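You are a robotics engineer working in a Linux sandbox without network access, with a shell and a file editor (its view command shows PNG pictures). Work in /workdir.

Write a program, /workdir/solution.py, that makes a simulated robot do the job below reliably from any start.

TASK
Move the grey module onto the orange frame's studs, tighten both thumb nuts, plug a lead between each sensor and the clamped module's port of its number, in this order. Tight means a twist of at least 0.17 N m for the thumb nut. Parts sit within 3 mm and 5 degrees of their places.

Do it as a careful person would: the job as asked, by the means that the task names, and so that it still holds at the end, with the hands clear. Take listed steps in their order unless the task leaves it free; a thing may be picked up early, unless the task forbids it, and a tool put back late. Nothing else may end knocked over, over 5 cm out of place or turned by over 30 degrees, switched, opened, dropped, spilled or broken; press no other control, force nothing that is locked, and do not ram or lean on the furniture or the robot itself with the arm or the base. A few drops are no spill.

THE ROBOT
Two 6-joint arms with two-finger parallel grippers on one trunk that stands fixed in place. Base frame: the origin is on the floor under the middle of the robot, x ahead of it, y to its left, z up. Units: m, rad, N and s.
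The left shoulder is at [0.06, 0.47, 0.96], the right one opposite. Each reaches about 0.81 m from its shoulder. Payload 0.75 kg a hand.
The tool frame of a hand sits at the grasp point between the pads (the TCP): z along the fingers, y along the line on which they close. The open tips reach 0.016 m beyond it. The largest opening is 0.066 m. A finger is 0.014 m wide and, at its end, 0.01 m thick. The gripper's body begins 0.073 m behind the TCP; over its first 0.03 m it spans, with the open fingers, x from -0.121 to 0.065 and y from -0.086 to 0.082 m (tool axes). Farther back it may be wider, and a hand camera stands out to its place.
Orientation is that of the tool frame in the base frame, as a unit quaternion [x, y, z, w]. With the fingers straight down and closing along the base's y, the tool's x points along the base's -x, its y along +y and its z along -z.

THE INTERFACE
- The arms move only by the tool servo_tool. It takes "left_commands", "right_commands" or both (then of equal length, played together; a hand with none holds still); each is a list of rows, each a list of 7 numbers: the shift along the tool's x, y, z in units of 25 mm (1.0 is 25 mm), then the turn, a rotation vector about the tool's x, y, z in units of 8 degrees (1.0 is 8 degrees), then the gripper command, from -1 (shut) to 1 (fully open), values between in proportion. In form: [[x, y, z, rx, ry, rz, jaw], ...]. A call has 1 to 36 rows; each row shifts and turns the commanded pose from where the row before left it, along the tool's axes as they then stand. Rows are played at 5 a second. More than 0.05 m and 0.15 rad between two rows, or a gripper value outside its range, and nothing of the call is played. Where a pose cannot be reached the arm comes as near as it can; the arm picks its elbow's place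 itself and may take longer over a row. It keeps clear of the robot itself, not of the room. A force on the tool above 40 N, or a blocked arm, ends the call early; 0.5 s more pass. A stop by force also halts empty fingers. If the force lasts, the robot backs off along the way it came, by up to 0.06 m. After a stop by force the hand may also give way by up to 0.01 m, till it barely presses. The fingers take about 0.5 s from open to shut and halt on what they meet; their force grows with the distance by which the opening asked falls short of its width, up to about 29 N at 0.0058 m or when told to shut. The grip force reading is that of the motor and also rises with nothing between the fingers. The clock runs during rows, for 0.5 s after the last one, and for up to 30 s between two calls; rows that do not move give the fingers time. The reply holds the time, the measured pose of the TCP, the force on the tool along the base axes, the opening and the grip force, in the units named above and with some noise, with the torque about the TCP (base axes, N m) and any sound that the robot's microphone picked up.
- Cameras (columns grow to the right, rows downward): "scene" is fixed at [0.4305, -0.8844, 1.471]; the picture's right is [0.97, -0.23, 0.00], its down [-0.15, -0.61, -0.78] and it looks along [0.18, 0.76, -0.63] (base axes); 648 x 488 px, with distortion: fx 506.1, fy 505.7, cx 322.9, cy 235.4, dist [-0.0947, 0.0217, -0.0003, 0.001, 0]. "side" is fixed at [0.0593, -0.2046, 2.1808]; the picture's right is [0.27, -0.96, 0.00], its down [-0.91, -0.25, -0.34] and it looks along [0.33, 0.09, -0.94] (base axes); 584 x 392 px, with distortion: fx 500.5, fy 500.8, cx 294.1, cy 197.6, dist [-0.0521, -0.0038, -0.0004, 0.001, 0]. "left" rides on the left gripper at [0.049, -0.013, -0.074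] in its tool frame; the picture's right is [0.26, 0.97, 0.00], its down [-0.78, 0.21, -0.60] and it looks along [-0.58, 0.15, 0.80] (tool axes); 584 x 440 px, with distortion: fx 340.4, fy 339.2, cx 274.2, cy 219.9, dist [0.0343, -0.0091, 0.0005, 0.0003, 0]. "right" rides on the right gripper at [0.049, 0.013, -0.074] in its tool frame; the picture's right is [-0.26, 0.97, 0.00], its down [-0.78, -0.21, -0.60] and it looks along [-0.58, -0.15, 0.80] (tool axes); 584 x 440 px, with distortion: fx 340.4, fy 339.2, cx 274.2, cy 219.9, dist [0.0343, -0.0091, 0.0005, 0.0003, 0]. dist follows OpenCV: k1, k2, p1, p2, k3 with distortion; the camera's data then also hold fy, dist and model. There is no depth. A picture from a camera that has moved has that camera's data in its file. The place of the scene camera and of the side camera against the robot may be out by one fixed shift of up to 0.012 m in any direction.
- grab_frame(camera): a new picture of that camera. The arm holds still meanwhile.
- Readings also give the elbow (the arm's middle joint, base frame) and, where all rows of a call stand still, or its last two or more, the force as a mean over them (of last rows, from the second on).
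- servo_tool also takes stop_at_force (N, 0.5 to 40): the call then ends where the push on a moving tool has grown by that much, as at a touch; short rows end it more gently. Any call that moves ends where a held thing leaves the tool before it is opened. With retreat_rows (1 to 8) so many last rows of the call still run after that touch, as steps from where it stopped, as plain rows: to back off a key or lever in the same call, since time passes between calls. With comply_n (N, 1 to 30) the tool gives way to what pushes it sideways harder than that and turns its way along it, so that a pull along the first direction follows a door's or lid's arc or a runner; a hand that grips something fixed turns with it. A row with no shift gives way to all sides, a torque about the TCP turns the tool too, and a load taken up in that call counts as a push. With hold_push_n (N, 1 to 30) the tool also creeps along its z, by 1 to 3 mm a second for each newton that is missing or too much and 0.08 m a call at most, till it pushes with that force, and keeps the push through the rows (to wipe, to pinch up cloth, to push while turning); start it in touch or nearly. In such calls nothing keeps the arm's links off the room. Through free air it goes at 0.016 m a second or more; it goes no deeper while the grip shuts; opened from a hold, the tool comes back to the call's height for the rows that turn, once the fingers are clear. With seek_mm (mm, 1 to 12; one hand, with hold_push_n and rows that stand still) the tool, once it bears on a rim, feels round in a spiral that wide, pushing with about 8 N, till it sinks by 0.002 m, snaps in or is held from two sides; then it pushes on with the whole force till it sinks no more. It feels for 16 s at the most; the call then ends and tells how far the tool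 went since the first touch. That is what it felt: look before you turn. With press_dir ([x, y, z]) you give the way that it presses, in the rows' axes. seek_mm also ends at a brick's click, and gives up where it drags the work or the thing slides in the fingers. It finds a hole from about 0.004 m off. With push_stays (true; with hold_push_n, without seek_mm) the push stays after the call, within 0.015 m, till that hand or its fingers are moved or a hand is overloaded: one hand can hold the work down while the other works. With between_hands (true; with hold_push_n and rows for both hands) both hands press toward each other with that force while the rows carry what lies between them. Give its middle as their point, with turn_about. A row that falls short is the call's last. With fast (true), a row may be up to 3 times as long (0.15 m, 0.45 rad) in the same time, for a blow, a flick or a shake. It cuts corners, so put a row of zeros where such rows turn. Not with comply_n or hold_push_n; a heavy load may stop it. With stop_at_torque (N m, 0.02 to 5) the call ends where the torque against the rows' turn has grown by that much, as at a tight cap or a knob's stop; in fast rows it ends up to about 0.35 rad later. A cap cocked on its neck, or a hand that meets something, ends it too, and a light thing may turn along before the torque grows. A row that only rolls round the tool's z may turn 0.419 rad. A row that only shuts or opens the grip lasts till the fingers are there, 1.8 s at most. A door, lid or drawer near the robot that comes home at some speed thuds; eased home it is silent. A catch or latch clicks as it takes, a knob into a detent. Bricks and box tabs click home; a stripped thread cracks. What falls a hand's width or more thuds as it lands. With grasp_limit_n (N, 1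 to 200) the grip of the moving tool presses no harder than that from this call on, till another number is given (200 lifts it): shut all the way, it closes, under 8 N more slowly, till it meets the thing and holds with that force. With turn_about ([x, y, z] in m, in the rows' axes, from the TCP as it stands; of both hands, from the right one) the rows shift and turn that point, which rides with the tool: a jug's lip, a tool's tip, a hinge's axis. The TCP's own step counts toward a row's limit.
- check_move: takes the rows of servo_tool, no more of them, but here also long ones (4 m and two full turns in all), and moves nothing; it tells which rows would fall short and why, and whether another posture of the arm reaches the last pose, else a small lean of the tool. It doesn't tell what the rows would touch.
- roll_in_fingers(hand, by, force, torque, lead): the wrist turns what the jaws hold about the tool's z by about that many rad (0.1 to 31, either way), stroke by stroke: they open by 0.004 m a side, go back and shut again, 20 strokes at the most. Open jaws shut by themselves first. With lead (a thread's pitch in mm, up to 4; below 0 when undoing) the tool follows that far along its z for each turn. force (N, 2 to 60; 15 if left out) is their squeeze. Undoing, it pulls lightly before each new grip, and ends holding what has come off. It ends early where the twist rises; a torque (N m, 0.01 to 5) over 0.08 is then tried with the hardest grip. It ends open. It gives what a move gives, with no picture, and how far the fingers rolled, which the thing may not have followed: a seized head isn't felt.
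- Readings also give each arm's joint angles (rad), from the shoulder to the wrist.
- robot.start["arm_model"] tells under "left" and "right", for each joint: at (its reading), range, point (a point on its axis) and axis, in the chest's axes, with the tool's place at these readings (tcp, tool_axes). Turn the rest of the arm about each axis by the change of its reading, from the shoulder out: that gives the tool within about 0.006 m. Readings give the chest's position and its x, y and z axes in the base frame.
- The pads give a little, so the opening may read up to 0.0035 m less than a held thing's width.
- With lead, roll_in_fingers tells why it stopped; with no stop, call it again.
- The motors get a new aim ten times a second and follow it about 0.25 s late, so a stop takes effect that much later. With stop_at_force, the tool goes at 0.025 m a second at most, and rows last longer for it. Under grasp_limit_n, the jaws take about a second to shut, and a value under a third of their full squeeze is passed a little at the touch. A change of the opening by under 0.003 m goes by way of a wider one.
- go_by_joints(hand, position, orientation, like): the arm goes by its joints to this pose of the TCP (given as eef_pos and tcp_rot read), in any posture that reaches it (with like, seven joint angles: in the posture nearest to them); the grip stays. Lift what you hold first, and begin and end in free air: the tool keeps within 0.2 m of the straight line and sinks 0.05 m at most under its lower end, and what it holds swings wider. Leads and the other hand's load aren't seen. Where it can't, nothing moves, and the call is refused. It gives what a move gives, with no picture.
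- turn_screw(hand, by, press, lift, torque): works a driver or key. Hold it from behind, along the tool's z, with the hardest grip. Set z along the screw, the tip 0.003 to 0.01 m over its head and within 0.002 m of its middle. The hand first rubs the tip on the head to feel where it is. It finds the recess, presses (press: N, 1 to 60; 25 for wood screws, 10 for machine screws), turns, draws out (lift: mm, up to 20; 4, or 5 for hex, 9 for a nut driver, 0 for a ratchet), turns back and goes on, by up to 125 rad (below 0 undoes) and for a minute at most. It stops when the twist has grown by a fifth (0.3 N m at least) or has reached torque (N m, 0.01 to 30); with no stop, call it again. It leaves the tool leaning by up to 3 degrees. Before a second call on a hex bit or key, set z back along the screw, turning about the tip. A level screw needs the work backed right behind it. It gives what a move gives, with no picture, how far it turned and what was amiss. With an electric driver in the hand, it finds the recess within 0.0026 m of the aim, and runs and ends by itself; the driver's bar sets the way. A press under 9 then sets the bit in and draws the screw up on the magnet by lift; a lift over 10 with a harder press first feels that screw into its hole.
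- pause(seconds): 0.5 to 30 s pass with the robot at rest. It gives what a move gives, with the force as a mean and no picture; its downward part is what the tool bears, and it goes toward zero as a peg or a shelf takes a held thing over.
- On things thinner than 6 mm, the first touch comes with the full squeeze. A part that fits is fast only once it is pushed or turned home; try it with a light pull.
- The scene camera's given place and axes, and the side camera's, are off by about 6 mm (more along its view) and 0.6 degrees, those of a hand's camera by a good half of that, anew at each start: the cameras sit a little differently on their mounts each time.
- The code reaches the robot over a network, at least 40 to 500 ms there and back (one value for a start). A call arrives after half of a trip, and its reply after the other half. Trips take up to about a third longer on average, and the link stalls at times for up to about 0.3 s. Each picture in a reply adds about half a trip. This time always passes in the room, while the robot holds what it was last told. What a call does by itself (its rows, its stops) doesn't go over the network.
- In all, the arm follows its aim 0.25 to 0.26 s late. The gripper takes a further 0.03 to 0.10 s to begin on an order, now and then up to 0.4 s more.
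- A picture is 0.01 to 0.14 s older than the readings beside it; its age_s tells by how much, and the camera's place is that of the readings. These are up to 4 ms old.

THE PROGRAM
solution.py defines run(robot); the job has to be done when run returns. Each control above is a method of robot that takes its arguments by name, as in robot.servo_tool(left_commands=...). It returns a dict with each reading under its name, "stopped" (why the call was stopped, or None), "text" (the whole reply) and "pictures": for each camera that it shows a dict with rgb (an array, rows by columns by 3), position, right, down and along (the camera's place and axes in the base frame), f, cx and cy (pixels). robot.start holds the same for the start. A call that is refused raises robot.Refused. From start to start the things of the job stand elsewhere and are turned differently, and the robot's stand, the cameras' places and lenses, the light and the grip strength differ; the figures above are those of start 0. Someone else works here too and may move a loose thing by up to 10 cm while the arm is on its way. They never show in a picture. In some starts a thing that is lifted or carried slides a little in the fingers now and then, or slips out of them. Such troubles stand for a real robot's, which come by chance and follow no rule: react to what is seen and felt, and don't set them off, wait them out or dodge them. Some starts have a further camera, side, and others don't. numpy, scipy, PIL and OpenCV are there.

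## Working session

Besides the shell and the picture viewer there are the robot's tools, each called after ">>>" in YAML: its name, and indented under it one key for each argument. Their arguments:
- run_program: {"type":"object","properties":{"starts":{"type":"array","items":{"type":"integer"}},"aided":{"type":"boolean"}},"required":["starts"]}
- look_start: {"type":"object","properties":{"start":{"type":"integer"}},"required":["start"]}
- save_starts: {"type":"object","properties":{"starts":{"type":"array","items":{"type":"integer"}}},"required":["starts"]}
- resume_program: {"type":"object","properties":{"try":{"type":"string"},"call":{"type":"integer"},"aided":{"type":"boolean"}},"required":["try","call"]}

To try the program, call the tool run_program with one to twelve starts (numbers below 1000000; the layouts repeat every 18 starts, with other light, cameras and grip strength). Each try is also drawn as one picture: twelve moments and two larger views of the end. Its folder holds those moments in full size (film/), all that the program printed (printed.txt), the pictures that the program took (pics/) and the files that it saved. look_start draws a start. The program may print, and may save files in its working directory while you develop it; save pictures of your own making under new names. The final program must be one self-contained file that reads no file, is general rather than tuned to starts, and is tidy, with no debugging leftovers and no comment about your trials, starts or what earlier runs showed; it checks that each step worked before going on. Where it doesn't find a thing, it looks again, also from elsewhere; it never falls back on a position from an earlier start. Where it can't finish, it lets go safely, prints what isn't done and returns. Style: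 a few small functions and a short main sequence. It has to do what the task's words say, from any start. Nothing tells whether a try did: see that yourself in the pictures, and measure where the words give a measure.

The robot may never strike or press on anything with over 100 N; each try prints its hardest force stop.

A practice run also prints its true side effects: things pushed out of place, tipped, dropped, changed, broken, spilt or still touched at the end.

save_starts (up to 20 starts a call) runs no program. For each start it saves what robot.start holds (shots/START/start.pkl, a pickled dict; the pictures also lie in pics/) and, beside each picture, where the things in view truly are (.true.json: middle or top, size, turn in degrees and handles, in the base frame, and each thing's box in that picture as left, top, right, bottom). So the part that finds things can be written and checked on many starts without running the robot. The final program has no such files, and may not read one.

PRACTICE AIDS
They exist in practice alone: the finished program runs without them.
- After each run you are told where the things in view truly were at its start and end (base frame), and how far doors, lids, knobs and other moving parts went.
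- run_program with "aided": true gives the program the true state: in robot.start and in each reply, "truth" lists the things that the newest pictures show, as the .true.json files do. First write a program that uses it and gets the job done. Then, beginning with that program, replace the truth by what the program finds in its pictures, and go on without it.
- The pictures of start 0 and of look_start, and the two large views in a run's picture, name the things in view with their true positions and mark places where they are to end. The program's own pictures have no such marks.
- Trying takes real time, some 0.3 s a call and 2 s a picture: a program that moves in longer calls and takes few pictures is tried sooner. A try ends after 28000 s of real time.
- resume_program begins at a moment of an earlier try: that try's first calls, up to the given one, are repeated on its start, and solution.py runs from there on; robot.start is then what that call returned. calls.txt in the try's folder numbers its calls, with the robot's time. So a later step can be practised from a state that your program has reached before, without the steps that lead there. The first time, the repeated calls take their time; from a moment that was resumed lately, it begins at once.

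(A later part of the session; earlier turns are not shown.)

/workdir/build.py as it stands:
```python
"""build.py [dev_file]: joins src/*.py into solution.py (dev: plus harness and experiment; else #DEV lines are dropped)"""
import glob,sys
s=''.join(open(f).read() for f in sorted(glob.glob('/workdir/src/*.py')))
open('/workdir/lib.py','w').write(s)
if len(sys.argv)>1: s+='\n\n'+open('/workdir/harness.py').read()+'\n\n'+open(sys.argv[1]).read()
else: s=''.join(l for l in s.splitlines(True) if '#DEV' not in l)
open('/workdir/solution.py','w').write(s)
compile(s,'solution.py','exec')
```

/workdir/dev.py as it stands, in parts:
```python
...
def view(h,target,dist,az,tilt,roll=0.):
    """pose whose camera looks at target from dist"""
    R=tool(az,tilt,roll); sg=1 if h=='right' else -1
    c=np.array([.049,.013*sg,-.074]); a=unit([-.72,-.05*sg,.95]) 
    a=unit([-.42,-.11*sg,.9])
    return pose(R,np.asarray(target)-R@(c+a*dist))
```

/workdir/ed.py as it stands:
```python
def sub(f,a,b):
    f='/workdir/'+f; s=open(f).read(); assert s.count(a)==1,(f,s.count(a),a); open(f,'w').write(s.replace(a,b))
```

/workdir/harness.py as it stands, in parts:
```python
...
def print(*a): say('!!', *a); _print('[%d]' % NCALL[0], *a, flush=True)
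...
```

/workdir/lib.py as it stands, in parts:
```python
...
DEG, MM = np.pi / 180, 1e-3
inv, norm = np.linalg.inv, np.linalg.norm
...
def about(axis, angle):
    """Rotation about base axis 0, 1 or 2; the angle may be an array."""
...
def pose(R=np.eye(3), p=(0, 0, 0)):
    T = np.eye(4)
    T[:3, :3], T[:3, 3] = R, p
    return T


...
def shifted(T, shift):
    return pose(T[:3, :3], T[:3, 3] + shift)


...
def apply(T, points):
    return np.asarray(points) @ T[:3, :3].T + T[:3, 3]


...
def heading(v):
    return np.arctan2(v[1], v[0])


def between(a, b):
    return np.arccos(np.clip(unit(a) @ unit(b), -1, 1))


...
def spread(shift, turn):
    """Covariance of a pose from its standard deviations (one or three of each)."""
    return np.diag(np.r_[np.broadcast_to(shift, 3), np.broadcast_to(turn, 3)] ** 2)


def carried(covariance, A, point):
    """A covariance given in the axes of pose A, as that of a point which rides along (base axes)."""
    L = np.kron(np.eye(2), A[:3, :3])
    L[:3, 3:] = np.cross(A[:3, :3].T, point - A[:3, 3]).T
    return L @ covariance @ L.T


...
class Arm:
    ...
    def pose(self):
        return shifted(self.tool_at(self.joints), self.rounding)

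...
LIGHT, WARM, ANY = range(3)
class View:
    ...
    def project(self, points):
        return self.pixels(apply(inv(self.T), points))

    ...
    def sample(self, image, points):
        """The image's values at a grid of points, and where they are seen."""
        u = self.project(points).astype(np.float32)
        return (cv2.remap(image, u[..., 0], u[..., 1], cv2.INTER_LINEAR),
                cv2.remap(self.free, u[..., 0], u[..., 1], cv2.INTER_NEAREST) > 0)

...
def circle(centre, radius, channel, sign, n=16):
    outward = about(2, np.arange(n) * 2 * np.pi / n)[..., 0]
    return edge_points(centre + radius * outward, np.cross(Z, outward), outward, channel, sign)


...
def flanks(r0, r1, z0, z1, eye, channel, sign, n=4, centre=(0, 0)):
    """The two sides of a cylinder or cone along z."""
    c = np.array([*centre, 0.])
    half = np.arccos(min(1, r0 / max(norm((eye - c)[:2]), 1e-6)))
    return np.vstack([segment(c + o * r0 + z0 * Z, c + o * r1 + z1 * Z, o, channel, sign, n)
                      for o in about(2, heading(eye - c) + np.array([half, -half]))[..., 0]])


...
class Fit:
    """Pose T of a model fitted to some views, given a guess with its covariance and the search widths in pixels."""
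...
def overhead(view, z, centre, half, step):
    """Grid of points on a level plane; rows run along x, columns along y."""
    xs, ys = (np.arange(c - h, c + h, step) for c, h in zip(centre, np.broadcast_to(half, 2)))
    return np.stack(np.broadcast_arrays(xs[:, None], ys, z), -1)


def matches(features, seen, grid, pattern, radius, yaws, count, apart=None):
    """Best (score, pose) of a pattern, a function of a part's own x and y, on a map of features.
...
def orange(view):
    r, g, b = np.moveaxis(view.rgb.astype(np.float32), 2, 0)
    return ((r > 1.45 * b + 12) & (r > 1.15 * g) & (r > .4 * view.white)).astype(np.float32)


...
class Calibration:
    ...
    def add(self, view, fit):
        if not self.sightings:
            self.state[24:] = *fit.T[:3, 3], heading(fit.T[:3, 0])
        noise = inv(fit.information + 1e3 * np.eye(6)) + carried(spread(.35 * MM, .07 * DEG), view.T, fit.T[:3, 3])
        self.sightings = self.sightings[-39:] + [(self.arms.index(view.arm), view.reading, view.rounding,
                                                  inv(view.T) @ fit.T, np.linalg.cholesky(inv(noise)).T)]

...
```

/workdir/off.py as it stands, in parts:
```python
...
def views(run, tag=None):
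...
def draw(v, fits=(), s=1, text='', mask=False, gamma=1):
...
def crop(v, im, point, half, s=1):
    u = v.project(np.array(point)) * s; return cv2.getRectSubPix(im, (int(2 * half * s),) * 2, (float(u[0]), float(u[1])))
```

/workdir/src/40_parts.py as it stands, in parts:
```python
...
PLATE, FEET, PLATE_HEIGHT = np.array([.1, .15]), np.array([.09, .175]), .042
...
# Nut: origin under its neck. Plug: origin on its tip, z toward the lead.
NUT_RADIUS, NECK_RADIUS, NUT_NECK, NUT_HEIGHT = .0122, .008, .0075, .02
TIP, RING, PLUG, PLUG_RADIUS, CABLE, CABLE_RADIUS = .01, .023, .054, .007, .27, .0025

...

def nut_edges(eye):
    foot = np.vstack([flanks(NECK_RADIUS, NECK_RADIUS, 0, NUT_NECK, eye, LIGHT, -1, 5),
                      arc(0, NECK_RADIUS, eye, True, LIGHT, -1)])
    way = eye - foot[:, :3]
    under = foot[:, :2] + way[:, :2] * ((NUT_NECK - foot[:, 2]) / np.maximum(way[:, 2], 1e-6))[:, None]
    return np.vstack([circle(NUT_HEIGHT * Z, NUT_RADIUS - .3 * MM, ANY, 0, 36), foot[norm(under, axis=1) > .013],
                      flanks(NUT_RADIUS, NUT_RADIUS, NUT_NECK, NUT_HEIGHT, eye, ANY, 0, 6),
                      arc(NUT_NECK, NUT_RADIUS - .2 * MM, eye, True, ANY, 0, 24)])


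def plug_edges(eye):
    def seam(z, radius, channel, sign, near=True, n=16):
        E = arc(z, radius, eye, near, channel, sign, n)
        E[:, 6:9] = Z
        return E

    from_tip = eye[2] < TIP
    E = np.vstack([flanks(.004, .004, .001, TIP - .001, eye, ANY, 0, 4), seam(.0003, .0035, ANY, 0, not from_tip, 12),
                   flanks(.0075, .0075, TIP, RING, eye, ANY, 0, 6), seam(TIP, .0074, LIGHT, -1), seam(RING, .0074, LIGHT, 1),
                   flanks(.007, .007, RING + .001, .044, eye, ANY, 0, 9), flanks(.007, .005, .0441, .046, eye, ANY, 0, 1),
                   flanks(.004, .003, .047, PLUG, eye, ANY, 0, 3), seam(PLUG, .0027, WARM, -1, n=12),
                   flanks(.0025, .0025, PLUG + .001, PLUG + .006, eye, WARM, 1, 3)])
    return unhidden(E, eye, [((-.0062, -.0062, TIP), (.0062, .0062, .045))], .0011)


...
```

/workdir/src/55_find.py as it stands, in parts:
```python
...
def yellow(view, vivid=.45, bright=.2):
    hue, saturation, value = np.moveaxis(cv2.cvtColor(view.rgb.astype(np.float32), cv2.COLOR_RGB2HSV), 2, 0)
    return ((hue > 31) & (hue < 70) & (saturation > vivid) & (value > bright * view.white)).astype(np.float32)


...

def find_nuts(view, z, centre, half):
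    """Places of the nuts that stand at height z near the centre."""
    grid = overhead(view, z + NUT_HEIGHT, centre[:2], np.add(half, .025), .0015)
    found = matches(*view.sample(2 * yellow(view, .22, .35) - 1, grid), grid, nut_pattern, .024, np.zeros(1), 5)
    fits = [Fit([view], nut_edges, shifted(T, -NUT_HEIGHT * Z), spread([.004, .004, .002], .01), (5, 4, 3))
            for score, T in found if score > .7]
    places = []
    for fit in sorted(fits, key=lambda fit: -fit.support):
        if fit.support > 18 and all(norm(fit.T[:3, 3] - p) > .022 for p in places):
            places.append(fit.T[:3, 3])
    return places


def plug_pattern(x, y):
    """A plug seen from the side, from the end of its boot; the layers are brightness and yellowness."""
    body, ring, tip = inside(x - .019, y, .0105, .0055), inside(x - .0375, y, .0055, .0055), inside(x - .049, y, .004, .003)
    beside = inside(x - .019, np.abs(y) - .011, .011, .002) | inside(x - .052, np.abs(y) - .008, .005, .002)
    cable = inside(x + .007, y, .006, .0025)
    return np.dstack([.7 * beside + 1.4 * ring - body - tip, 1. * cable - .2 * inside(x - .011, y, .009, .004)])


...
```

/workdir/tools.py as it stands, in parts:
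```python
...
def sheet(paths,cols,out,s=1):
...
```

```bash
cd /workdir && cat > t33.py <<'EOF'
from off import *
ims=[]
for v in views('026_start11'):
    T=[t for t in v.e['truth'] or [] if 'nut' in t['name'] and t['tilt']>170]
    if T:
        c=np.array(T[0]['centre']); u=v.project(c)
        if (u>20).all() and (u<[564,420]).all() and v.free[int(u[1]),int(u[0])]: ims.append(crop(v,draw(v,s=3,gamma=.8),c+[0,0,.002],55,3)); print(v.e['n'],c,norm(c-v.T[:3,3]).round(2),end='; ')
sheet(ims[:18],6,'v/a.png',.9)
EOF
python3 t33.py
```

```text
118 [0.48 0.13 0.8 ] 0.17; 121 [0.48 0.13 0.8 ] 0.36; 139 [0.48 0.13 0.8 ] 0.14; 150 [0.48 0.13 0.8 ] 0.12; 165 [0.48 0.13 0.8 ] 0.17; 170 [0.48 0.13 0.8 ] 0.11; 229 [0.54 0.14 0.79] 0.09; 239 [0.54 0.14 0.79] 0.26; 278 [0.54 0.14 0.79] 0.26; 299 [0.54 0.14 0.79] 0.26; 338 [0.54 0.14 0.79] 0.26; 377 [0.54 0.14 0.79] 0.26; 385 [0.54 0.14 0.79] 0.34; 
```

View /workdir/v/a.png

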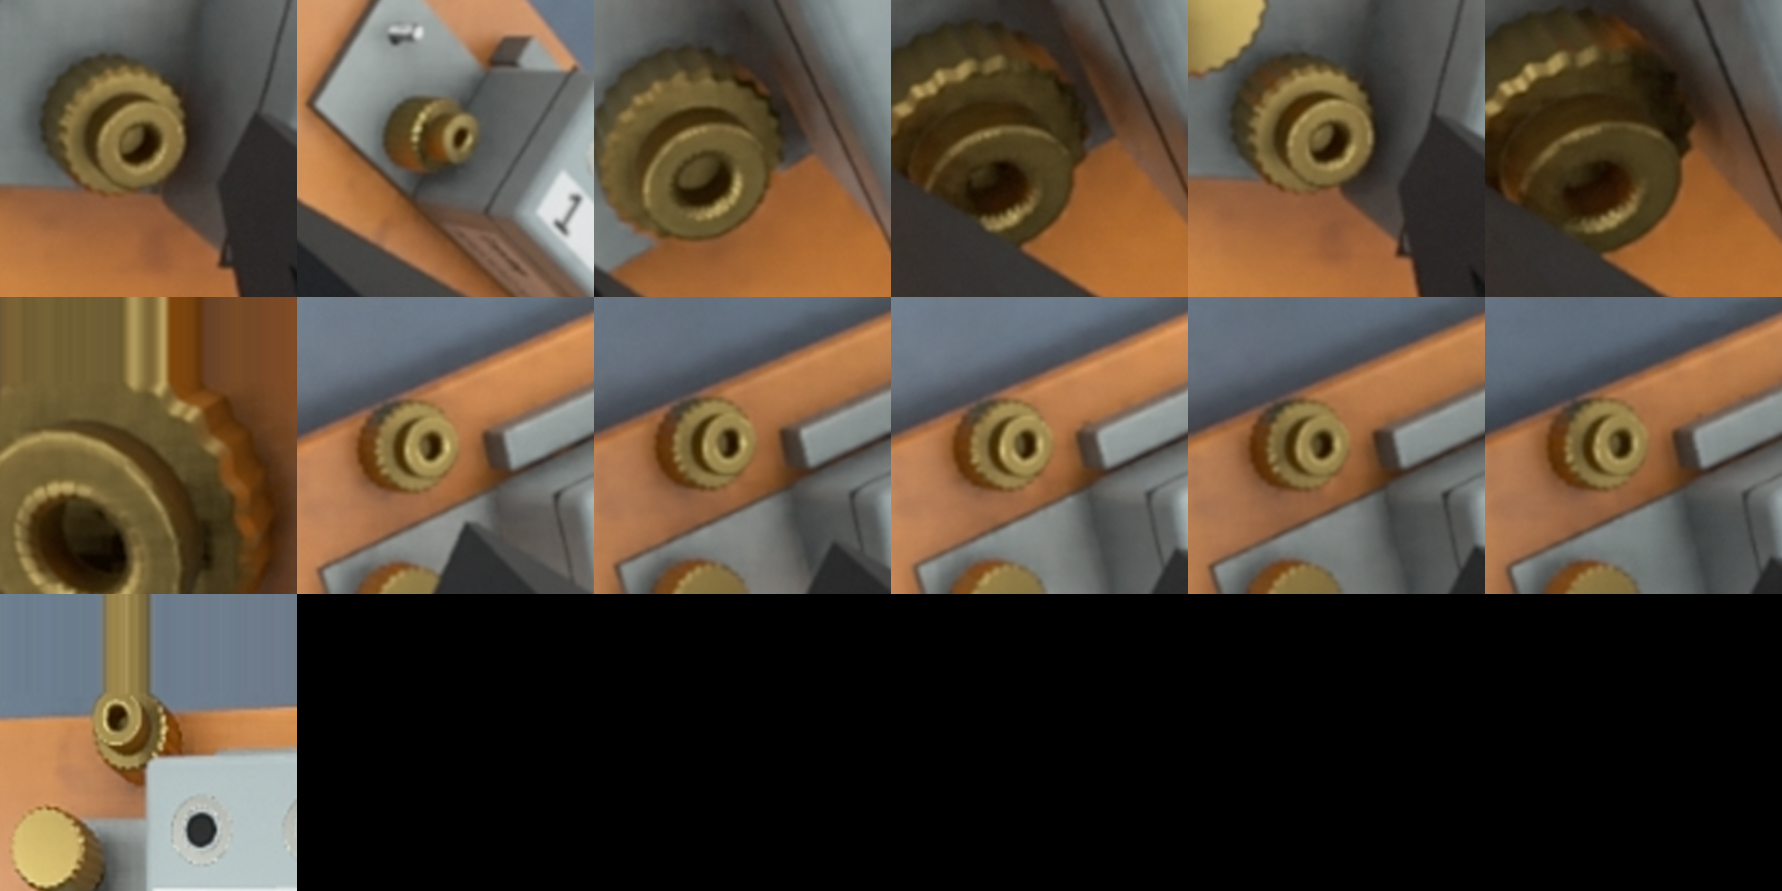

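```bash
cd /workdir && cat > /tmp/p1.py <<'EOF'
from ed import sub
s=open('src/40_parts.py').read()
a=s.index('def nut_edges'); b=s.index('def plug_edges')
s=s[:a]+'''def nut_edges(eye):
    E = np.vstack([flanks(NUT_RADIUS, NUT_RADIUS, NUT_NECK, NUT_HEIGHT, eye, ANY, 0, 6),
                   flanks(NECK_RADIUS, NECK_RADIUS, 0, NUT_NECK, eye, ANY, 0, 5),
                   *(circle(z * Z, NUT_RADIUS - .25 * MM, ANY, 0, n) for z, n in ((NUT_HEIGHT, 36), (NUT_NECK, 28))),
                   circle(0 * Z, NECK_RADIUS, ANY, 0, 20), circle(0 * Z, .0037, LIGHT, -1, 12)])
    way = eye - E[:, :3]
    ray = E[:, None, :3] + (way / norm(way, axis=1, keepdims=True))[:, None] * np.arange(.001, .028, .0015)[:, None]
    solid = norm(ray[..., :2], axis=2) < np.where(ray[..., 2] > NUT_NECK, NUT_RADIUS, NECK_RADIUS) - .45 * MM
    return E[~(solid & (ray[..., 2] > 0) & (ray[..., 2] < NUT_HEIGHT)).any(1)]


'''+s[b:]
s=s.replace("NUT_RADIUS, NECK_RADIUS, NUT_NECK, NUT_HEIGHT = .0122, .008, .0075, .02\n","NUT_RADIUS, NECK_RADIUS, NUT_NECK, NUT_HEAD, NUT_HEIGHT = .0122, .008, .0075, .014, .02\n")
open('src/40_parts.py','w').write(s)
s=open('src/55_find.py').read()
a=s.index('def find_nuts'); b=s.index('def plug_pattern')
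s=s[:a]+'''def head(nut):
    return apply(nut, NUT_HEAD * Z)


def rest_height(nut):
    """How high over its support the head of a nut is, which rests on one of its rims."""
    rims = ((0, NECK_RADIUS), (NUT_NECK, NUT_RADIUS), (NUT_HEIGHT, NUT_RADIUS))
    return max((NUT_HEAD - z) * nut[2, 2] + radius * norm(nut[:2, 2]) for z, radius in rims)


def merit(fit):
    """Edge points found, less those missed."""
    return fit.support * (2 - 1 / max(fit.share, .01))


def resting_nut(view, point, z):
    """Best fit of a nut seen toward a point that stands, leans, lies or stands on its head at height z."""
    eye, fits = view.T[:3, 3], []
    for tilt, step in ((0, 360), (180, 360), (55, 20), (90, 20)):
        for yaw in range(0, 360, step):
            T = pose(about(2, yaw * DEG) @ about(1, tilt * DEG))
            centre = eye + (point - eye) * (z + rest_height(T) - eye[2]) / (point[2] - eye[2])
            T = shifted(T, centre - head(T))
            covariance = carried(spread([.004, .004, .0015], [.01, .01, .15]), pose(p=centre), T[:3, 3])
            fits.append(Fit([view], nut_edges, T, covariance, np.maximum(np.array([4, 2.5, 1.5]) * MM * view.focal[0] / norm(centre - eye), 3)))
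            if fits[0].share > .85:
                return fits[0]
    return max(fits, key=merit)


def find_nuts(view, z, centre, half):
    """Fits of the nuts that rest at height z near the centre."""
    grid = overhead(view, z + .017, centre[:2], np.add(half, .025), .0015)
    found = matches(*view.sample(2 * yellow(view, .22, .3) - 1, grid), grid, nut_pattern, .024, np.zeros(1), 4, .02)
    fits = [resting_nut(view, T[:3, 3], z) for score, T in found if score > .6]
    return [fit for fit in fits if fit.support > 22 and fit.share > .55]


'''+s[b:]
open('src/55_find.py','w').write(s)
EOF
PYTHONPATH=/workdir python3 /tmp/p1.py; cat > t34.py <<'EOF'
from off import *
import glob,time,sys
runs=sys.argv[1:] or ['026_start11','032_start13','032_start0','026_start2','026_start3','032_start8']
ims=[]
for r in runs:
    seen=set()
    for v in views(r):
        if not v.e['tag'].startswith(('nut','table','drop')) or v.e['frame'] is None: continue
        fr=v.e['frame']; table=fr[2,3]-PLATE_HEIGHT
        T=[t for t in v.e['truth'] or [] if 'nut' in t['name']]
        for t in T:
            c=np.array(t['centre']); u=v.project(c); d=norm(c-v.T[:3,3])
            if not((u>25).all() and (u<[559,415]).all() and v.free[int(u[1])-12:int(u[1])+12,int(u[0])-12:int(u[0])+12].all()) or d<.135 or d>.4: continue
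            if c[2]>.8 or (c[2]>.76 and t['tilt']<5 and c[2]>.794): continue
            key=(tuple(c),round(d,2))
            if key in seen: continue
            seen.add(key)
            z=table if c[2]<.76 else fr[2,3]+.002
            t0=time.process_time()
            F=[f for f in find_nuts(v,z,c,.03)]
            f=max(F,key=merit) if F else None
            print(r,v.e['n'],'d %.2f'%d,'tilt',t['tilt'],'|',f and ('est %3d'%(between(f.T[:3,2],Z)/DEG),round(heading(f.T[:3,2])/DEG),(apply(f.T,.01*Z)-c)*1000,int(f.support),round(float(f.share),2)),'%.2fs'%(time.process_time()-t0))
            if t['tilt']>10 or not f: ims.append(crop(v,draw(v,[(nut_edges,f.T)] if f else [],s=3,gamma=.8),c,45,3))
sheet(ims[:35],7,'v/a.png',1)
EOF
python3 t34.py
```

```text
026_start11 81 d 0.30 tilt 0 | ('est   0', -32, array([ 1.62,  4.8 , -1.02]), 57, 0.9) 0.03s
026_start11 83 d 0.16 tilt 0 | ('est   0', -58, array([ 1.07,  4.79, -1.17]), 51, 0.83) 0.47s
026_start11 87 d 0.15 tilt 0 | ('est   0', -26, array([-0.06,  5.48, -0.46]), 45, 0.71) 0.52s
026_start11 91 d 0.14 tilt 0 | ('est  54', -122, array([0.65, 7.44, 2.13]), 38, 0.79) 0.56s
026_start11 118 d 0.17 tilt 180 | ('est 179', 174, array([ 1.66,  4.48, -3.38]), 86, 0.88) 0.53s
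026_start11 121 d 0.36 tilt 180 | ('est 179', 90, array([ 2.49,  4.31, -3.05]), 70, 0.74) 1.07s
026_start11 123 d 0.28 tilt 0 | ('est   0', 161, array([-1.11,  6.4 , -1.07]), 53, 0.84) 0.71s
026_start11 125 d 0.16 tilt 0 | None 0.51s
026_start11 139 d 0.14 tilt 180 | ('est 179', 92, array([ 1.14,  6.5 , -3.09]), 84, 0.84) 0.55s
026_start11 165 d 0.17 tilt 180 | ('est 179', 167, array([ 1.81,  4.17, -3.59]), 88, 0.89) 0.99s
026_start11 239 d 0.26 tilt 180 | ('est   0', 91, array([ 4.74, 13.13,  1.01]), 60, 0.93) 0.04s
032_start13 82 d 0.37 tilt 0 | ('est   0', 30, array([-5.56,  1.01,  0.37]), 68, 0.92) 0.02s
032_start13 84 d 0.16 tilt 0 | ('est   0', 161, array([-5.37,  0.57,  0.22]), 40, 0.67) 0.48s
032_start13 267 d 0.30 tilt 0 | ('est   0', 0, array([-5.85,  1.13,  0.39]), 58, 0.92) 0.02s
032_start13 269 d 0.17 tilt 0 | ('est   0', -93, array([-6.12,  0.99, -0.11]), 51, 0.82) 0.48s
032_start13 297 d 0.30 tilt 55 | ('est  55', 101, array([-3.25, -1.92,  0.76]), 66, 0.9) 0.52s
032_start13 299 d 0.16 tilt 55 | ('est  55', 96, array([-5.37,  1.11,  0.93]), 61, 0.9) 0.56s
032_start13 314 d 0.29 tilt 90 | ('est  55', 177, array([-1.74,  1.26,  0.89]), 44, 0.64) 0.47s
032_start13 316 d 0.16 tilt 90 | ('est   0', 125, array([-5.83,  3.28, -1.48]), 37, 0.61) 0.48s
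032_start13 328 d 0.30 tilt 90 | ('est  54', -23, array([-6.06,  3.56,  1.15]), 54, 0.65) 0.47s
032_start13 346 d 0.29 tilt 90 | ('est 179', -96, array([-3.78,  0.6 , -1.32]), 65, 0.65) 0.49s
032_start13 348 d 0.16 tilt 90 | ('est  90', 83, array([-5.17,  0.6 ,  0.42]), 73, 0.91) 0.70s
032_start13 360 d 0.30 tilt 90 | ('est  54', 178, array([-4.11,  2.44,  0.92]), 48, 0.68) 0.68s
032_start0 105 d 0.30 tilt 0 | ('est   0', -72, array([-3.44, -5.72,  0.13]), 62, 0.98) 0.03s
032_start0 107 d 0.17 tilt 0 | None 0.56s
032_start0 319 d 0.31 tilt 0 | ('est   0', 19, array([-4.26, -6.03, -0.04]), 52, 0.84) 0.50s
032_start0 321 d 0.16 tilt 0 | ('est   0', 55, array([-1.71, -5.71,  0.02]), 36, 0.6) 0.47s
032_start0 326 d 0.30 tilt 0 | ('est   0', -9, array([-0.86, -7.12,  0.02]), 58, 0.92) 0.02s
032_start0 350 d 0.29 tilt 0 | ('est   0', 114, array([-6.9 , -5.35, -0.02]), 55, 0.87) 0.02s
032_start0 352 d 0.16 tilt 0 | ('est   0', 123, array([-7.63, -4.38, -0.12]), 41, 0.67) 0.54s
026_start2 92 d 0.31 tilt 0 | ('est   0', 58, array([ 0.46, -9.6 , -1.08]), 67, 0.99) 0.03s
026_start2 95 d 0.28 tilt 0 | ('est  55', -142, array([ 1.61, -6.84,  1.49]), 52, 0.69) 0.73s
026_start2 100 d 0.38 tilt 0 | ('est   0', -73, array([ 6.61, -7.77, -1.06]), 68, 0.94) 0.03s
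026_start2 102 d 0.16 tilt 0 | ('est   0', -47, array([ 2.65, -8.45, -1.06]), 38, 0.61) 0.63s
026_start2 213 d 0.20 tilt 0 | ('est   0', -97, array([-0.84, -9.55, -1.23]), 54, 0.89) 0.02s
026_start2 235 d 0.29 tilt 0 | ('est   0', 82, array([-2.36, -5.5 , -1.22]), 53, 0.84) 0.57s
026_start2 237 d 0.16 tilt 0 | ('est   0', 71, array([-4.65, -6.62, -1.  ]), 33, 0.55) 0.56s
026_start3 113 d 0.36 tilt 0 | ('est   0', 56, array([-27.42, -54.92,  -0.31]), 67, 0.93) 0.04s
026_start3 113 d 0.38 tilt 0 | ('est   0', 56, array([ 3.1 ,  5.29, -1.05]), 65, 0.89) 0.03s
026_start3 115 d 0.16 tilt 0 | ('est   0', 93, array([ 0.65,  6.08, -1.52]), 53, 0.85) 0.63s
026_start3 115 d 0.19 tilt 0 | ('est   0', 62, array([ 1.51,  6.21, -0.98]), 63, 0.92) 0.03s
026_start3 296 d 0.29 tilt 0 | ('est   0', -26, array([ 1.66,  5.38, -1.1 ]), 57, 0.9) 0.03s
026_start3 298 d 0.16 tilt 0 | ('est   0', -86, array([ 0.72,  5.83, -1.11]), 34, 0.56) 0.67s
026_start3 324 d 0.29 tilt 0 | ('est   0', 82, array([ 2.23,  6.27, -1.09]), 54, 0.86) 0.02s
026_start3 326 d 0.15 tilt 0 | None 0.78s
026_start3 349 d 0.16 tilt 0 | ('est  54', -80, array([0.94, 7.28, 1.21]), 41, 0.59) 0.78s
026_start3 408 d 0.16 tilt 0 | None 0.83s
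032_start8 112 d 0.21 tilt 0 | ('est   0', 75, array([-1.53,  2.21, -1.1 ]), 58, 0.83) 0.75s
032_start8 112 d 0.17 tilt 0 | ('est   0', 128, array([-2.31,  2.59, -1.36]), 54, 0.87) 0.03s
032_start8 268 d 0.30 tilt 0 | ('est   0', -40, array([-1.05,  1.63, -0.95]), 56, 0.9) 0.03s
032_start8 270 d 0.16 tilt 0 | None 0.72s
032_start8 294 d 0.29 tilt 0 | ('est   0', 100, array([-1.26,  2.78, -0.97]), 55, 0.89) 0.03s
032_start8 296 d 0.19 tilt 0 | ('est   0', 116, array([-2.16,  1.67, -0.96]), 38, 0.62) 0.75s
```

View /workdir/v/a.png

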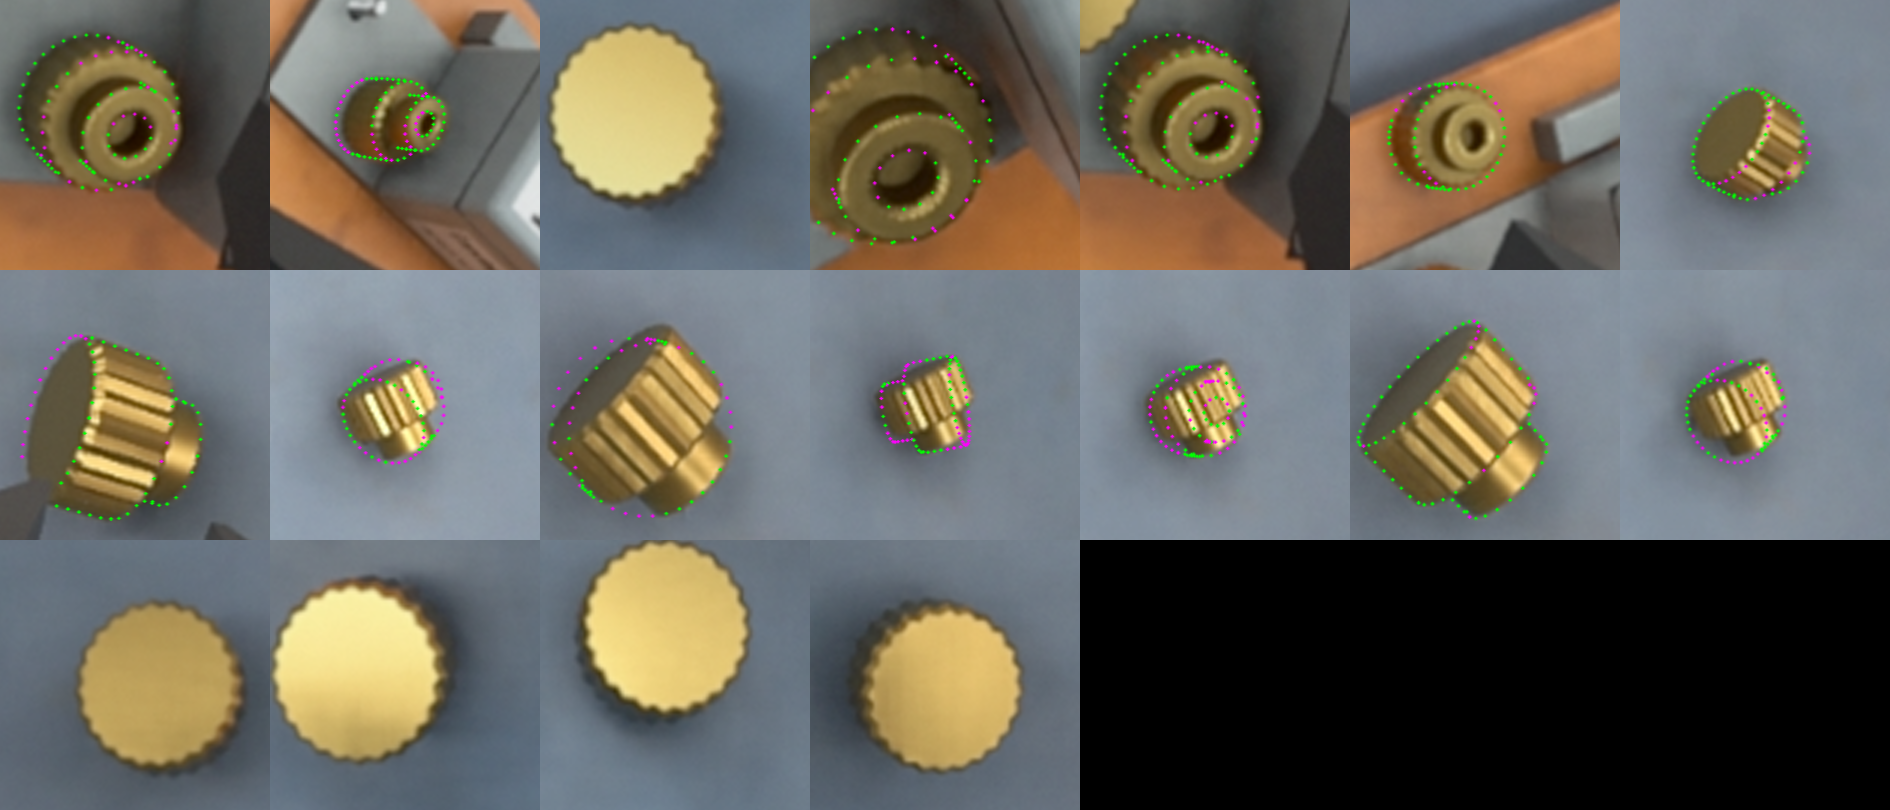

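```bash
cd /workdir && cat > /tmp/p1.py <<'EOF'
s=open('src/55_find.py').read()
a=s.index('def merit'); b=s.index('def plug_pattern')
s=s[:a]+'''def nut_shadow(view, nut):
    """Mask of the pixels that a nut covers."""
    mask = np.zeros_like(view.free)
    for radius, ends in ((NECK_RADIUS, (0, NUT_NECK)), (NUT_RADIUS, (NUT_NECK, NUT_HEIGHT))):
        rims = np.vstack([circle(z * Z, radius, ANY, 0, 24)[:, :3] for z in ends])
        cv2.fillConvexPoly(mask, cv2.convexHull(np.int32(16 * view.project(apply(nut, rims)))), 1, shift=4)
    return mask > 0


def resting_nut(view, point, z, brass):
    """(Merit, pose) of a nut seen toward a point, which stands, leans, lies or stands on its head at height z."""
    eye, found = view.T[:3, 3], []
    size = MM * view.focal[0] / norm(point - eye)
    near = cv2.circle(np.zeros_like(view.free), np.int32(view.project(point)), int(22 * size), 1, -1) > 0
    near &= (view.free > 0) & (brass | (orange(view) == 0))
    for tilt, step in ((0, 360), (180, 360), (55, 20), (90, 20)):
        for yaw in range(0, 360, step):
            T = pose(about(2, yaw * DEG) @ about(1, tilt * DEG))
            centre = eye + (point - eye) * (z + rest_height(T) - eye[2]) / (point[2] - eye[2])
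            T = shifted(T, centre - apply(T, .0125 * Z))
            covariance = carried(spread([.003, .003, .0015], [.01, .01, .15]), pose(p=centre), T[:3, 3])
            fit = Fit([view], nut_edges, T, covariance, np.maximum(np.array([4, 3, 2.4]) * size, 3))
            covered = nut_shadow(view, fit.T)[near]
            overlap = (covered & brass[near]).sum() / max((covered | brass[near]).sum(), 1)
            found.append((overlap + .4 * fit.share + .001 * fit.support - .5, fit.T, overlap, fit.share, fit.support))
    global FOUND; FOUND = found  #DEV
    return max(found, key=lambda nut: nut[0])[:2]


def find_nuts(view, z, centre, half):
    """(Merit, pose) of each nut that rests at height z near the centre."""
    grid, brass = overhead(view, z + .014, centre[:2], np.add(half, .025), .0015), yellow(view, .15, .12)
    found = matches(*view.sample(2 * brass - 1, grid), grid, nut_pattern, .024, np.zeros(1), 4, .02)
    nuts = [resting_nut(view, T[:3, 3], z, brass > 0) for score, T in found if score > .6]
    return [nut for nut in nuts if nut[0] > .4]


'''+s[b:]
open('src/55_find.py','w').write(s)
s=open('t34.py').read()
a=s.index('            F=[f'); b=s.index('sheet(')
s=s[:a]+'''            F=find_nuts(v,z,c,.02)
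            f=max(F,key=lambda f:f[0]) if F else None
            import off
            best=[max(g,key=lambda f:f[0]) for g in (off.FOUND[:1],off.FOUND[1:2],off.FOUND[2:20],off.FOUND[20:])]
            ok=f and abs(between(f[1][:3,2],Z)/DEG-t['tilt'])<10
            print('  ' if ok else 'XX',r,v.e['n'],'d %.2f'%d,'tilt',t['tilt'],'|',f and ((apply(f[1],.01*Z)-c)*1000).round(),' '.join('%.2f(%.2f %.2f %d)'%(b[0],*b[2:]) for b in best),'%.2fs'%(time.process_time()-t0))
            if t['tilt']>10 or not ok:
                im=draw(v,[(nut_edges,f[1])] if f else [],s=3,gamma=.8); ims.append(crop(v,im,c,45,3))
'''+s[b:]
open('t34.py','w').write(s)
EOF
PYTHONPATH=/workdir python3 /tmp/p1.py; python3 t34.py
```

```text
   026_start11 81 d 0.30 tilt 0 | [1. 5. 0.] 0.76(0.83 0.92 58) 0.71(0.89 0.65 66) 0.68(0.83 0.75 47) 0.61(0.84 0.58 45) 0.60s
   026_start11 83 d 0.16 tilt 0 | [1. 5. 0.] 0.77(0.82 0.96 59) 0.71(0.91 0.61 61) 0.66(0.81 0.77 47) 0.62(0.84 0.57 44) 0.63s
XX 026_start11 87 d 0.15 tilt 0 | [1. 6. 3.] 0.73(0.88 0.76 47) 0.62(0.90 0.44 41) 0.79(0.90 0.86 44) 0.70(0.88 0.70 47) 0.65s
XX 026_start11 91 d 0.14 tilt 0 | [0. 7. 3.] 0.73(0.86 0.81 48) 0.62(0.89 0.49 41) 0.84(0.90 0.98 47) 0.70(0.87 0.72 43) 0.89s
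   026_start11 118 d 0.17 tilt 180 | [ 1.  4. -5.] 0.81(0.92 0.86 53) 0.89(0.91 0.96 95) 0.80(0.90 0.86 53) 0.74(0.88 0.75 57) 0.90s
XX 026_start11 121 d 0.36 tilt 180 | [-3. 14. -1.] 0.24(0.56 0.39 29) 0.13(0.48 0.29 27) 0.42(0.71 0.44 37) 0.31(0.60 0.45 31) 1.47s
XX 026_start11 123 d 0.28 tilt 0 | [-2. 10. -2.] 0.72(0.88 0.73 46) 0.73(0.94 0.58 58) 0.71(0.87 0.72 48) 0.63(0.86 0.55 51) 0.59s
XX 026_start11 125 d 0.16 tilt 0 | [ 1.  7. -2.] 0.61(0.87 0.52 32) 0.70(0.96 0.49 48) 0.58(0.83 0.53 37) 0.61(0.86 0.51 48) 0.62s
   026_start11 139 d 0.14 tilt 180 | [ 0.  7. -5.] 0.76(0.87 0.84 52) 0.89(0.91 0.96 95) 0.72(0.87 0.76 47) 0.68(0.86 0.63 60) 0.62s
   026_start11 165 d 0.17 tilt 180 | [ 2.  3. -5.] 0.80(0.85 0.98 61) 0.55(0.82 0.47 46) 0.72(0.84 0.81 55) 0.62(0.81 0.63 60) 1.21s
   026_start11 239 d 0.26 tilt 180 | [ 3.  9. -0.] 0.89(0.96 0.92 59) 0.92(0.97 0.90 88) 0.86(0.95 0.89 55) 0.79(0.94 0.73 56) 0.61s
   032_start13 82 d 0.37 tilt 0 | [-6.  2.  1.] 0.83(0.90 0.91 67) 0.69(0.92 0.55 52) 0.76(0.92 0.74 45) 0.70(0.91 0.59 56) 0.62s
   032_start13 84 d 0.16 tilt 0 | [-5.  1.  2.] 0.75(0.88 0.79 47) 0.73(0.95 0.56 55) 0.69(0.86 0.70 47) 0.68(0.88 0.61 57) 0.68s
   032_start13 267 d 0.30 tilt 0 | [-6.  1.  2.] 0.83(0.89 0.94 59) 0.74(0.92 0.64 65) 0.72(0.87 0.74 50) 0.64(0.86 0.56 53) 0.61s
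   032_start13 269 d 0.17 tilt 0 | [-7.  1.  1.] 0.80(0.90 0.85 52) 0.76(0.95 0.61 62) 0.73(0.89 0.75 46) 0.67(0.89 0.57 54) 0.60s
   032_start13 297 d 0.30 tilt 55 | [-4. -1.  2.] 0.75(0.88 0.79 50) 0.70(0.90 0.61 61) 0.85(0.90 0.95 69) 0.66(0.87 0.59 55) 0.57s
   032_start13 299 d 0.16 tilt 55 | [-5.  1.  2.] 0.72(0.90 0.70 39) 0.52(0.77 0.50 48) 0.89(0.93 0.97 66) 0.72(0.92 0.62 54) 0.62s
XX 032_start13 314 d 0.29 tilt 90 | [-2. -1. -3.] 0.55(0.76 0.63 40) 0.61(0.80 0.61 60) 0.58(0.79 0.58 49) 0.57(0.79 0.57 54) 0.62s
   032_start13 316 d 0.16 tilt 90 | [-6.  1.  0.] 0.65(0.83 0.69 42) 0.74(0.85 0.77 76) 0.64(0.82 0.69 47) 0.87(0.93 0.92 74) 0.56s
   032_start13 328 d 0.30 tilt 90 | [-5.  2.  1.] 0.56(0.77 0.63 39) 0.64(0.81 0.66 66) 0.64(0.84 0.62 51) 0.82(0.90 0.88 72) 0.54s
   032_start13 346 d 0.29 tilt 90 | [-6.  1.  1.] 0.54(0.77 0.60 37) 0.64(0.81 0.66 66) 0.63(0.82 0.64 53) 0.74(0.87 0.77 64) 0.67s
   032_start13 348 d 0.16 tilt 90 | [-5.  1.  0.] 0.64(0.83 0.67 41) 0.73(0.86 0.74 73) 0.65(0.85 0.63 49) 0.90(0.93 0.98 78) 0.74s
   032_start13 360 d 0.30 tilt 90 | [-6.  1.  1.] 0.53(0.76 0.60 37) 0.61(0.81 0.60 60) 0.62(0.83 0.61 51) 0.76(0.89 0.78 64) 0.60s
   032_start0 105 d 0.30 tilt 0 | [-4. -6.  1.] 0.81(0.87 0.95 60) 0.74(0.92 0.63 64) 0.72(0.88 0.74 48) 0.64(0.86 0.56 54) 0.60s
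   032_start0 107 d 0.17 tilt 0 | [-4. -4.  2.] 0.72(0.90 0.70 43) 0.68(0.93 0.50 49) 0.64(0.85 0.62 44) 0.66(0.86 0.61 58) 0.58s
   032_start0 319 d 0.31 tilt 0 | [-4. -7.  2.] 0.76(0.89 0.79 49) 0.72(0.93 0.57 58) 0.71(0.87 0.71 49) 0.65(0.88 0.55 52) 0.54s
   032_start0 321 d 0.16 tilt 0 | [-2. -5.  1.] 0.71(0.90 0.67 41) 0.68(0.93 0.49 49) 0.66(0.86 0.65 45) 0.64(0.88 0.53 50) 0.59s
   032_start0 326 d 0.30 tilt 0 | [-1. -7.  2.] 0.78(0.89 0.84 53) 0.68(0.92 0.51 51) 0.63(0.83 0.62 44) 0.60(0.84 0.51 49) 0.59s
   032_start0 350 d 0.29 tilt 0 | [-6. -6.  1.] 0.74(0.90 0.73 46) 0.71(0.91 0.58 59) 0.74(0.89 0.74 50) 0.65(0.87 0.57 53) 0.61s
XX 032_start0 352 d 0.16 tilt 0 | [-8. -1. -1.] 0.69(0.92 0.60 37) 0.72(0.95 0.53 52) 0.69(0.87 0.67 45) 0.66(0.89 0.54 51) 0.54s
   026_start2 92 d 0.31 tilt 0 | [-0. -9.  0.] 0.86(0.90 0.99 67) 0.75(0.93 0.65 63) 0.78(0.91 0.80 50) 0.69(0.89 0.63 48) 0.84s
XX 026_start2 95 d 0.28 tilt 0 | [  1. -11.  -2.] 0.67(0.88 0.64 39) 0.70(0.92 0.54 55) 0.65(0.83 0.66 50) 0.60(0.84 0.53 50) 0.85s
XX 026_start2 100 d 0.38 tilt 0 | [ 9. -8.  3.] 0.82(0.87 0.94 68) 0.67(0.88 0.58 56) 0.82(0.91 0.90 56) 0.71(0.86 0.73 52) 0.66s
XX 026_start2 102 d 0.16 tilt 0 | [  4. -10.  -2.] 0.72(0.86 0.77 48) 0.73(0.93 0.60 60) 0.69(0.84 0.74 50) 0.66(0.85 0.61 58) 0.81s
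   026_start2 213 d 0.20 tilt 0 | [ -1. -10.   0.] 0.85(0.90 0.98 60) 0.74(0.94 0.60 59) 0.73(0.87 0.76 51) 0.68(0.86 0.65 61) 0.61s
   026_start2 235 d 0.29 tilt 0 | [-2. -6.  0.] 0.75(0.90 0.75 47) 0.70(0.92 0.57 58) 0.71(0.90 0.68 46) 0.64(0.88 0.53 50) 0.59s
XX 026_start2 237 d 0.16 tilt 0 | [-5. -3. -2.] 0.63(0.88 0.53 32) 0.73(0.95 0.56 55) 0.65(0.85 0.63 44) 0.67(0.89 0.55 51) 0.60s
   026_start3 113 d 0.36 tilt 0 | [ 2.  6. -0.] 0.81(0.89 0.89 64) 0.66(0.90 0.53 51) 0.72(0.88 0.72 44) 0.68(0.89 0.59 55) 0.53s
   026_start3 113 d 0.38 tilt 0 | [ 3.  6. -0.] 0.79(0.87 0.90 66) 0.64(0.87 0.53 51) 0.77(0.90 0.81 49) 0.68(0.87 0.67 48) 0.64s
   026_start3 115 d 0.16 tilt 0 | [1. 6. 0.] 0.86(0.90 1.00 62) 0.73(0.94 0.60 59) 0.73(0.86 0.80 55) 0.69(0.87 0.66 61) 0.60s
   026_start3 115 d 0.19 tilt 0 | [2. 7. 0.] 0.85(0.89 0.98 67) 0.69(0.90 0.59 56) 0.77(0.90 0.80 49) 0.69(0.88 0.67 49) 0.58s
   026_start3 296 d 0.29 tilt 0 | [1. 6. 0.] 0.80(0.88 0.90 57) 0.72(0.91 0.61 62) 0.68(0.85 0.71 48) 0.61(0.87 0.50 42) 0.57s
XX 026_start3 298 d 0.16 tilt 0 | [ 1.  3. -2.] 0.70(0.87 0.70 43) 0.70(0.94 0.54 53) 0.68(0.86 0.69 46) 0.66(0.88 0.56 53) 0.57s
   026_start3 324 d 0.29 tilt 0 | [3. 6. 0.] 0.77(0.89 0.81 51) 0.71(0.91 0.59 59) 0.71(0.88 0.71 47) 0.64(0.89 0.50 46) 0.60s
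XX 026_start3 326 d 0.15 tilt 0 | [ 1.  8. -2.] 0.66(0.90 0.57 35) 0.72(0.95 0.55 54) 0.65(0.84 0.66 45) 0.66(0.89 0.56 52) 0.80s
XX 026_start3 349 d 0.16 tilt 0 | [ 1.  8. -2.] 0.67(0.90 0.59 35) 0.71(0.96 0.50 49) 0.65(0.84 0.66 45) 0.66(0.88 0.56 52) 0.85s
   026_start3 408 d 0.16 tilt 0 | [3. 5. 0.] 0.68(0.89 0.64 39) 0.67(0.93 0.49 48) 0.62(0.84 0.59 41) 0.63(0.87 0.52 49) 0.84s
   032_start8 112 d 0.21 tilt 0 | [-2.  3.  0.] 0.87(0.92 0.96 66) 0.69(0.91 0.56 52) 0.80(0.92 0.82 49) 0.71(0.89 0.68 49) 0.84s
   032_start8 112 d 0.17 tilt 0 | [-2.  3.  0.] 0.86(0.90 0.98 61) 0.74(0.95 0.59 59) 0.73(0.87 0.77 53) 0.70(0.87 0.67 62) 0.84s
   032_start8 268 d 0.30 tilt 0 | [-1.  2.  1.] 0.77(0.86 0.87 54) 0.73(0.91 0.64 65) 0.70(0.84 0.76 52) 0.63(0.85 0.57 54) 0.84s
XX 032_start8 270 d 0.16 tilt 0 | [-3. -1. -2.] 0.64(0.89 0.54 33) 0.70(0.94 0.52 51) 0.66(0.86 0.64 43) 0.65(0.88 0.54 51) 0.90s
   032_start8 294 d 0.29 tilt 0 | [-1.  2.  1.] 0.81(0.90 0.87 53) 0.72(0.92 0.60 61) 0.74(0.89 0.75 49) 0.63(0.87 0.53 49) 0.83s
XX 032_start8 296 d 0.19 tilt 0 | [-3.  5. -2.] 0.67(0.89 0.60 37) 0.71(0.95 0.51 50) 0.64(0.86 0.59 45) 0.66(0.87 0.58 55) 0.81s
```

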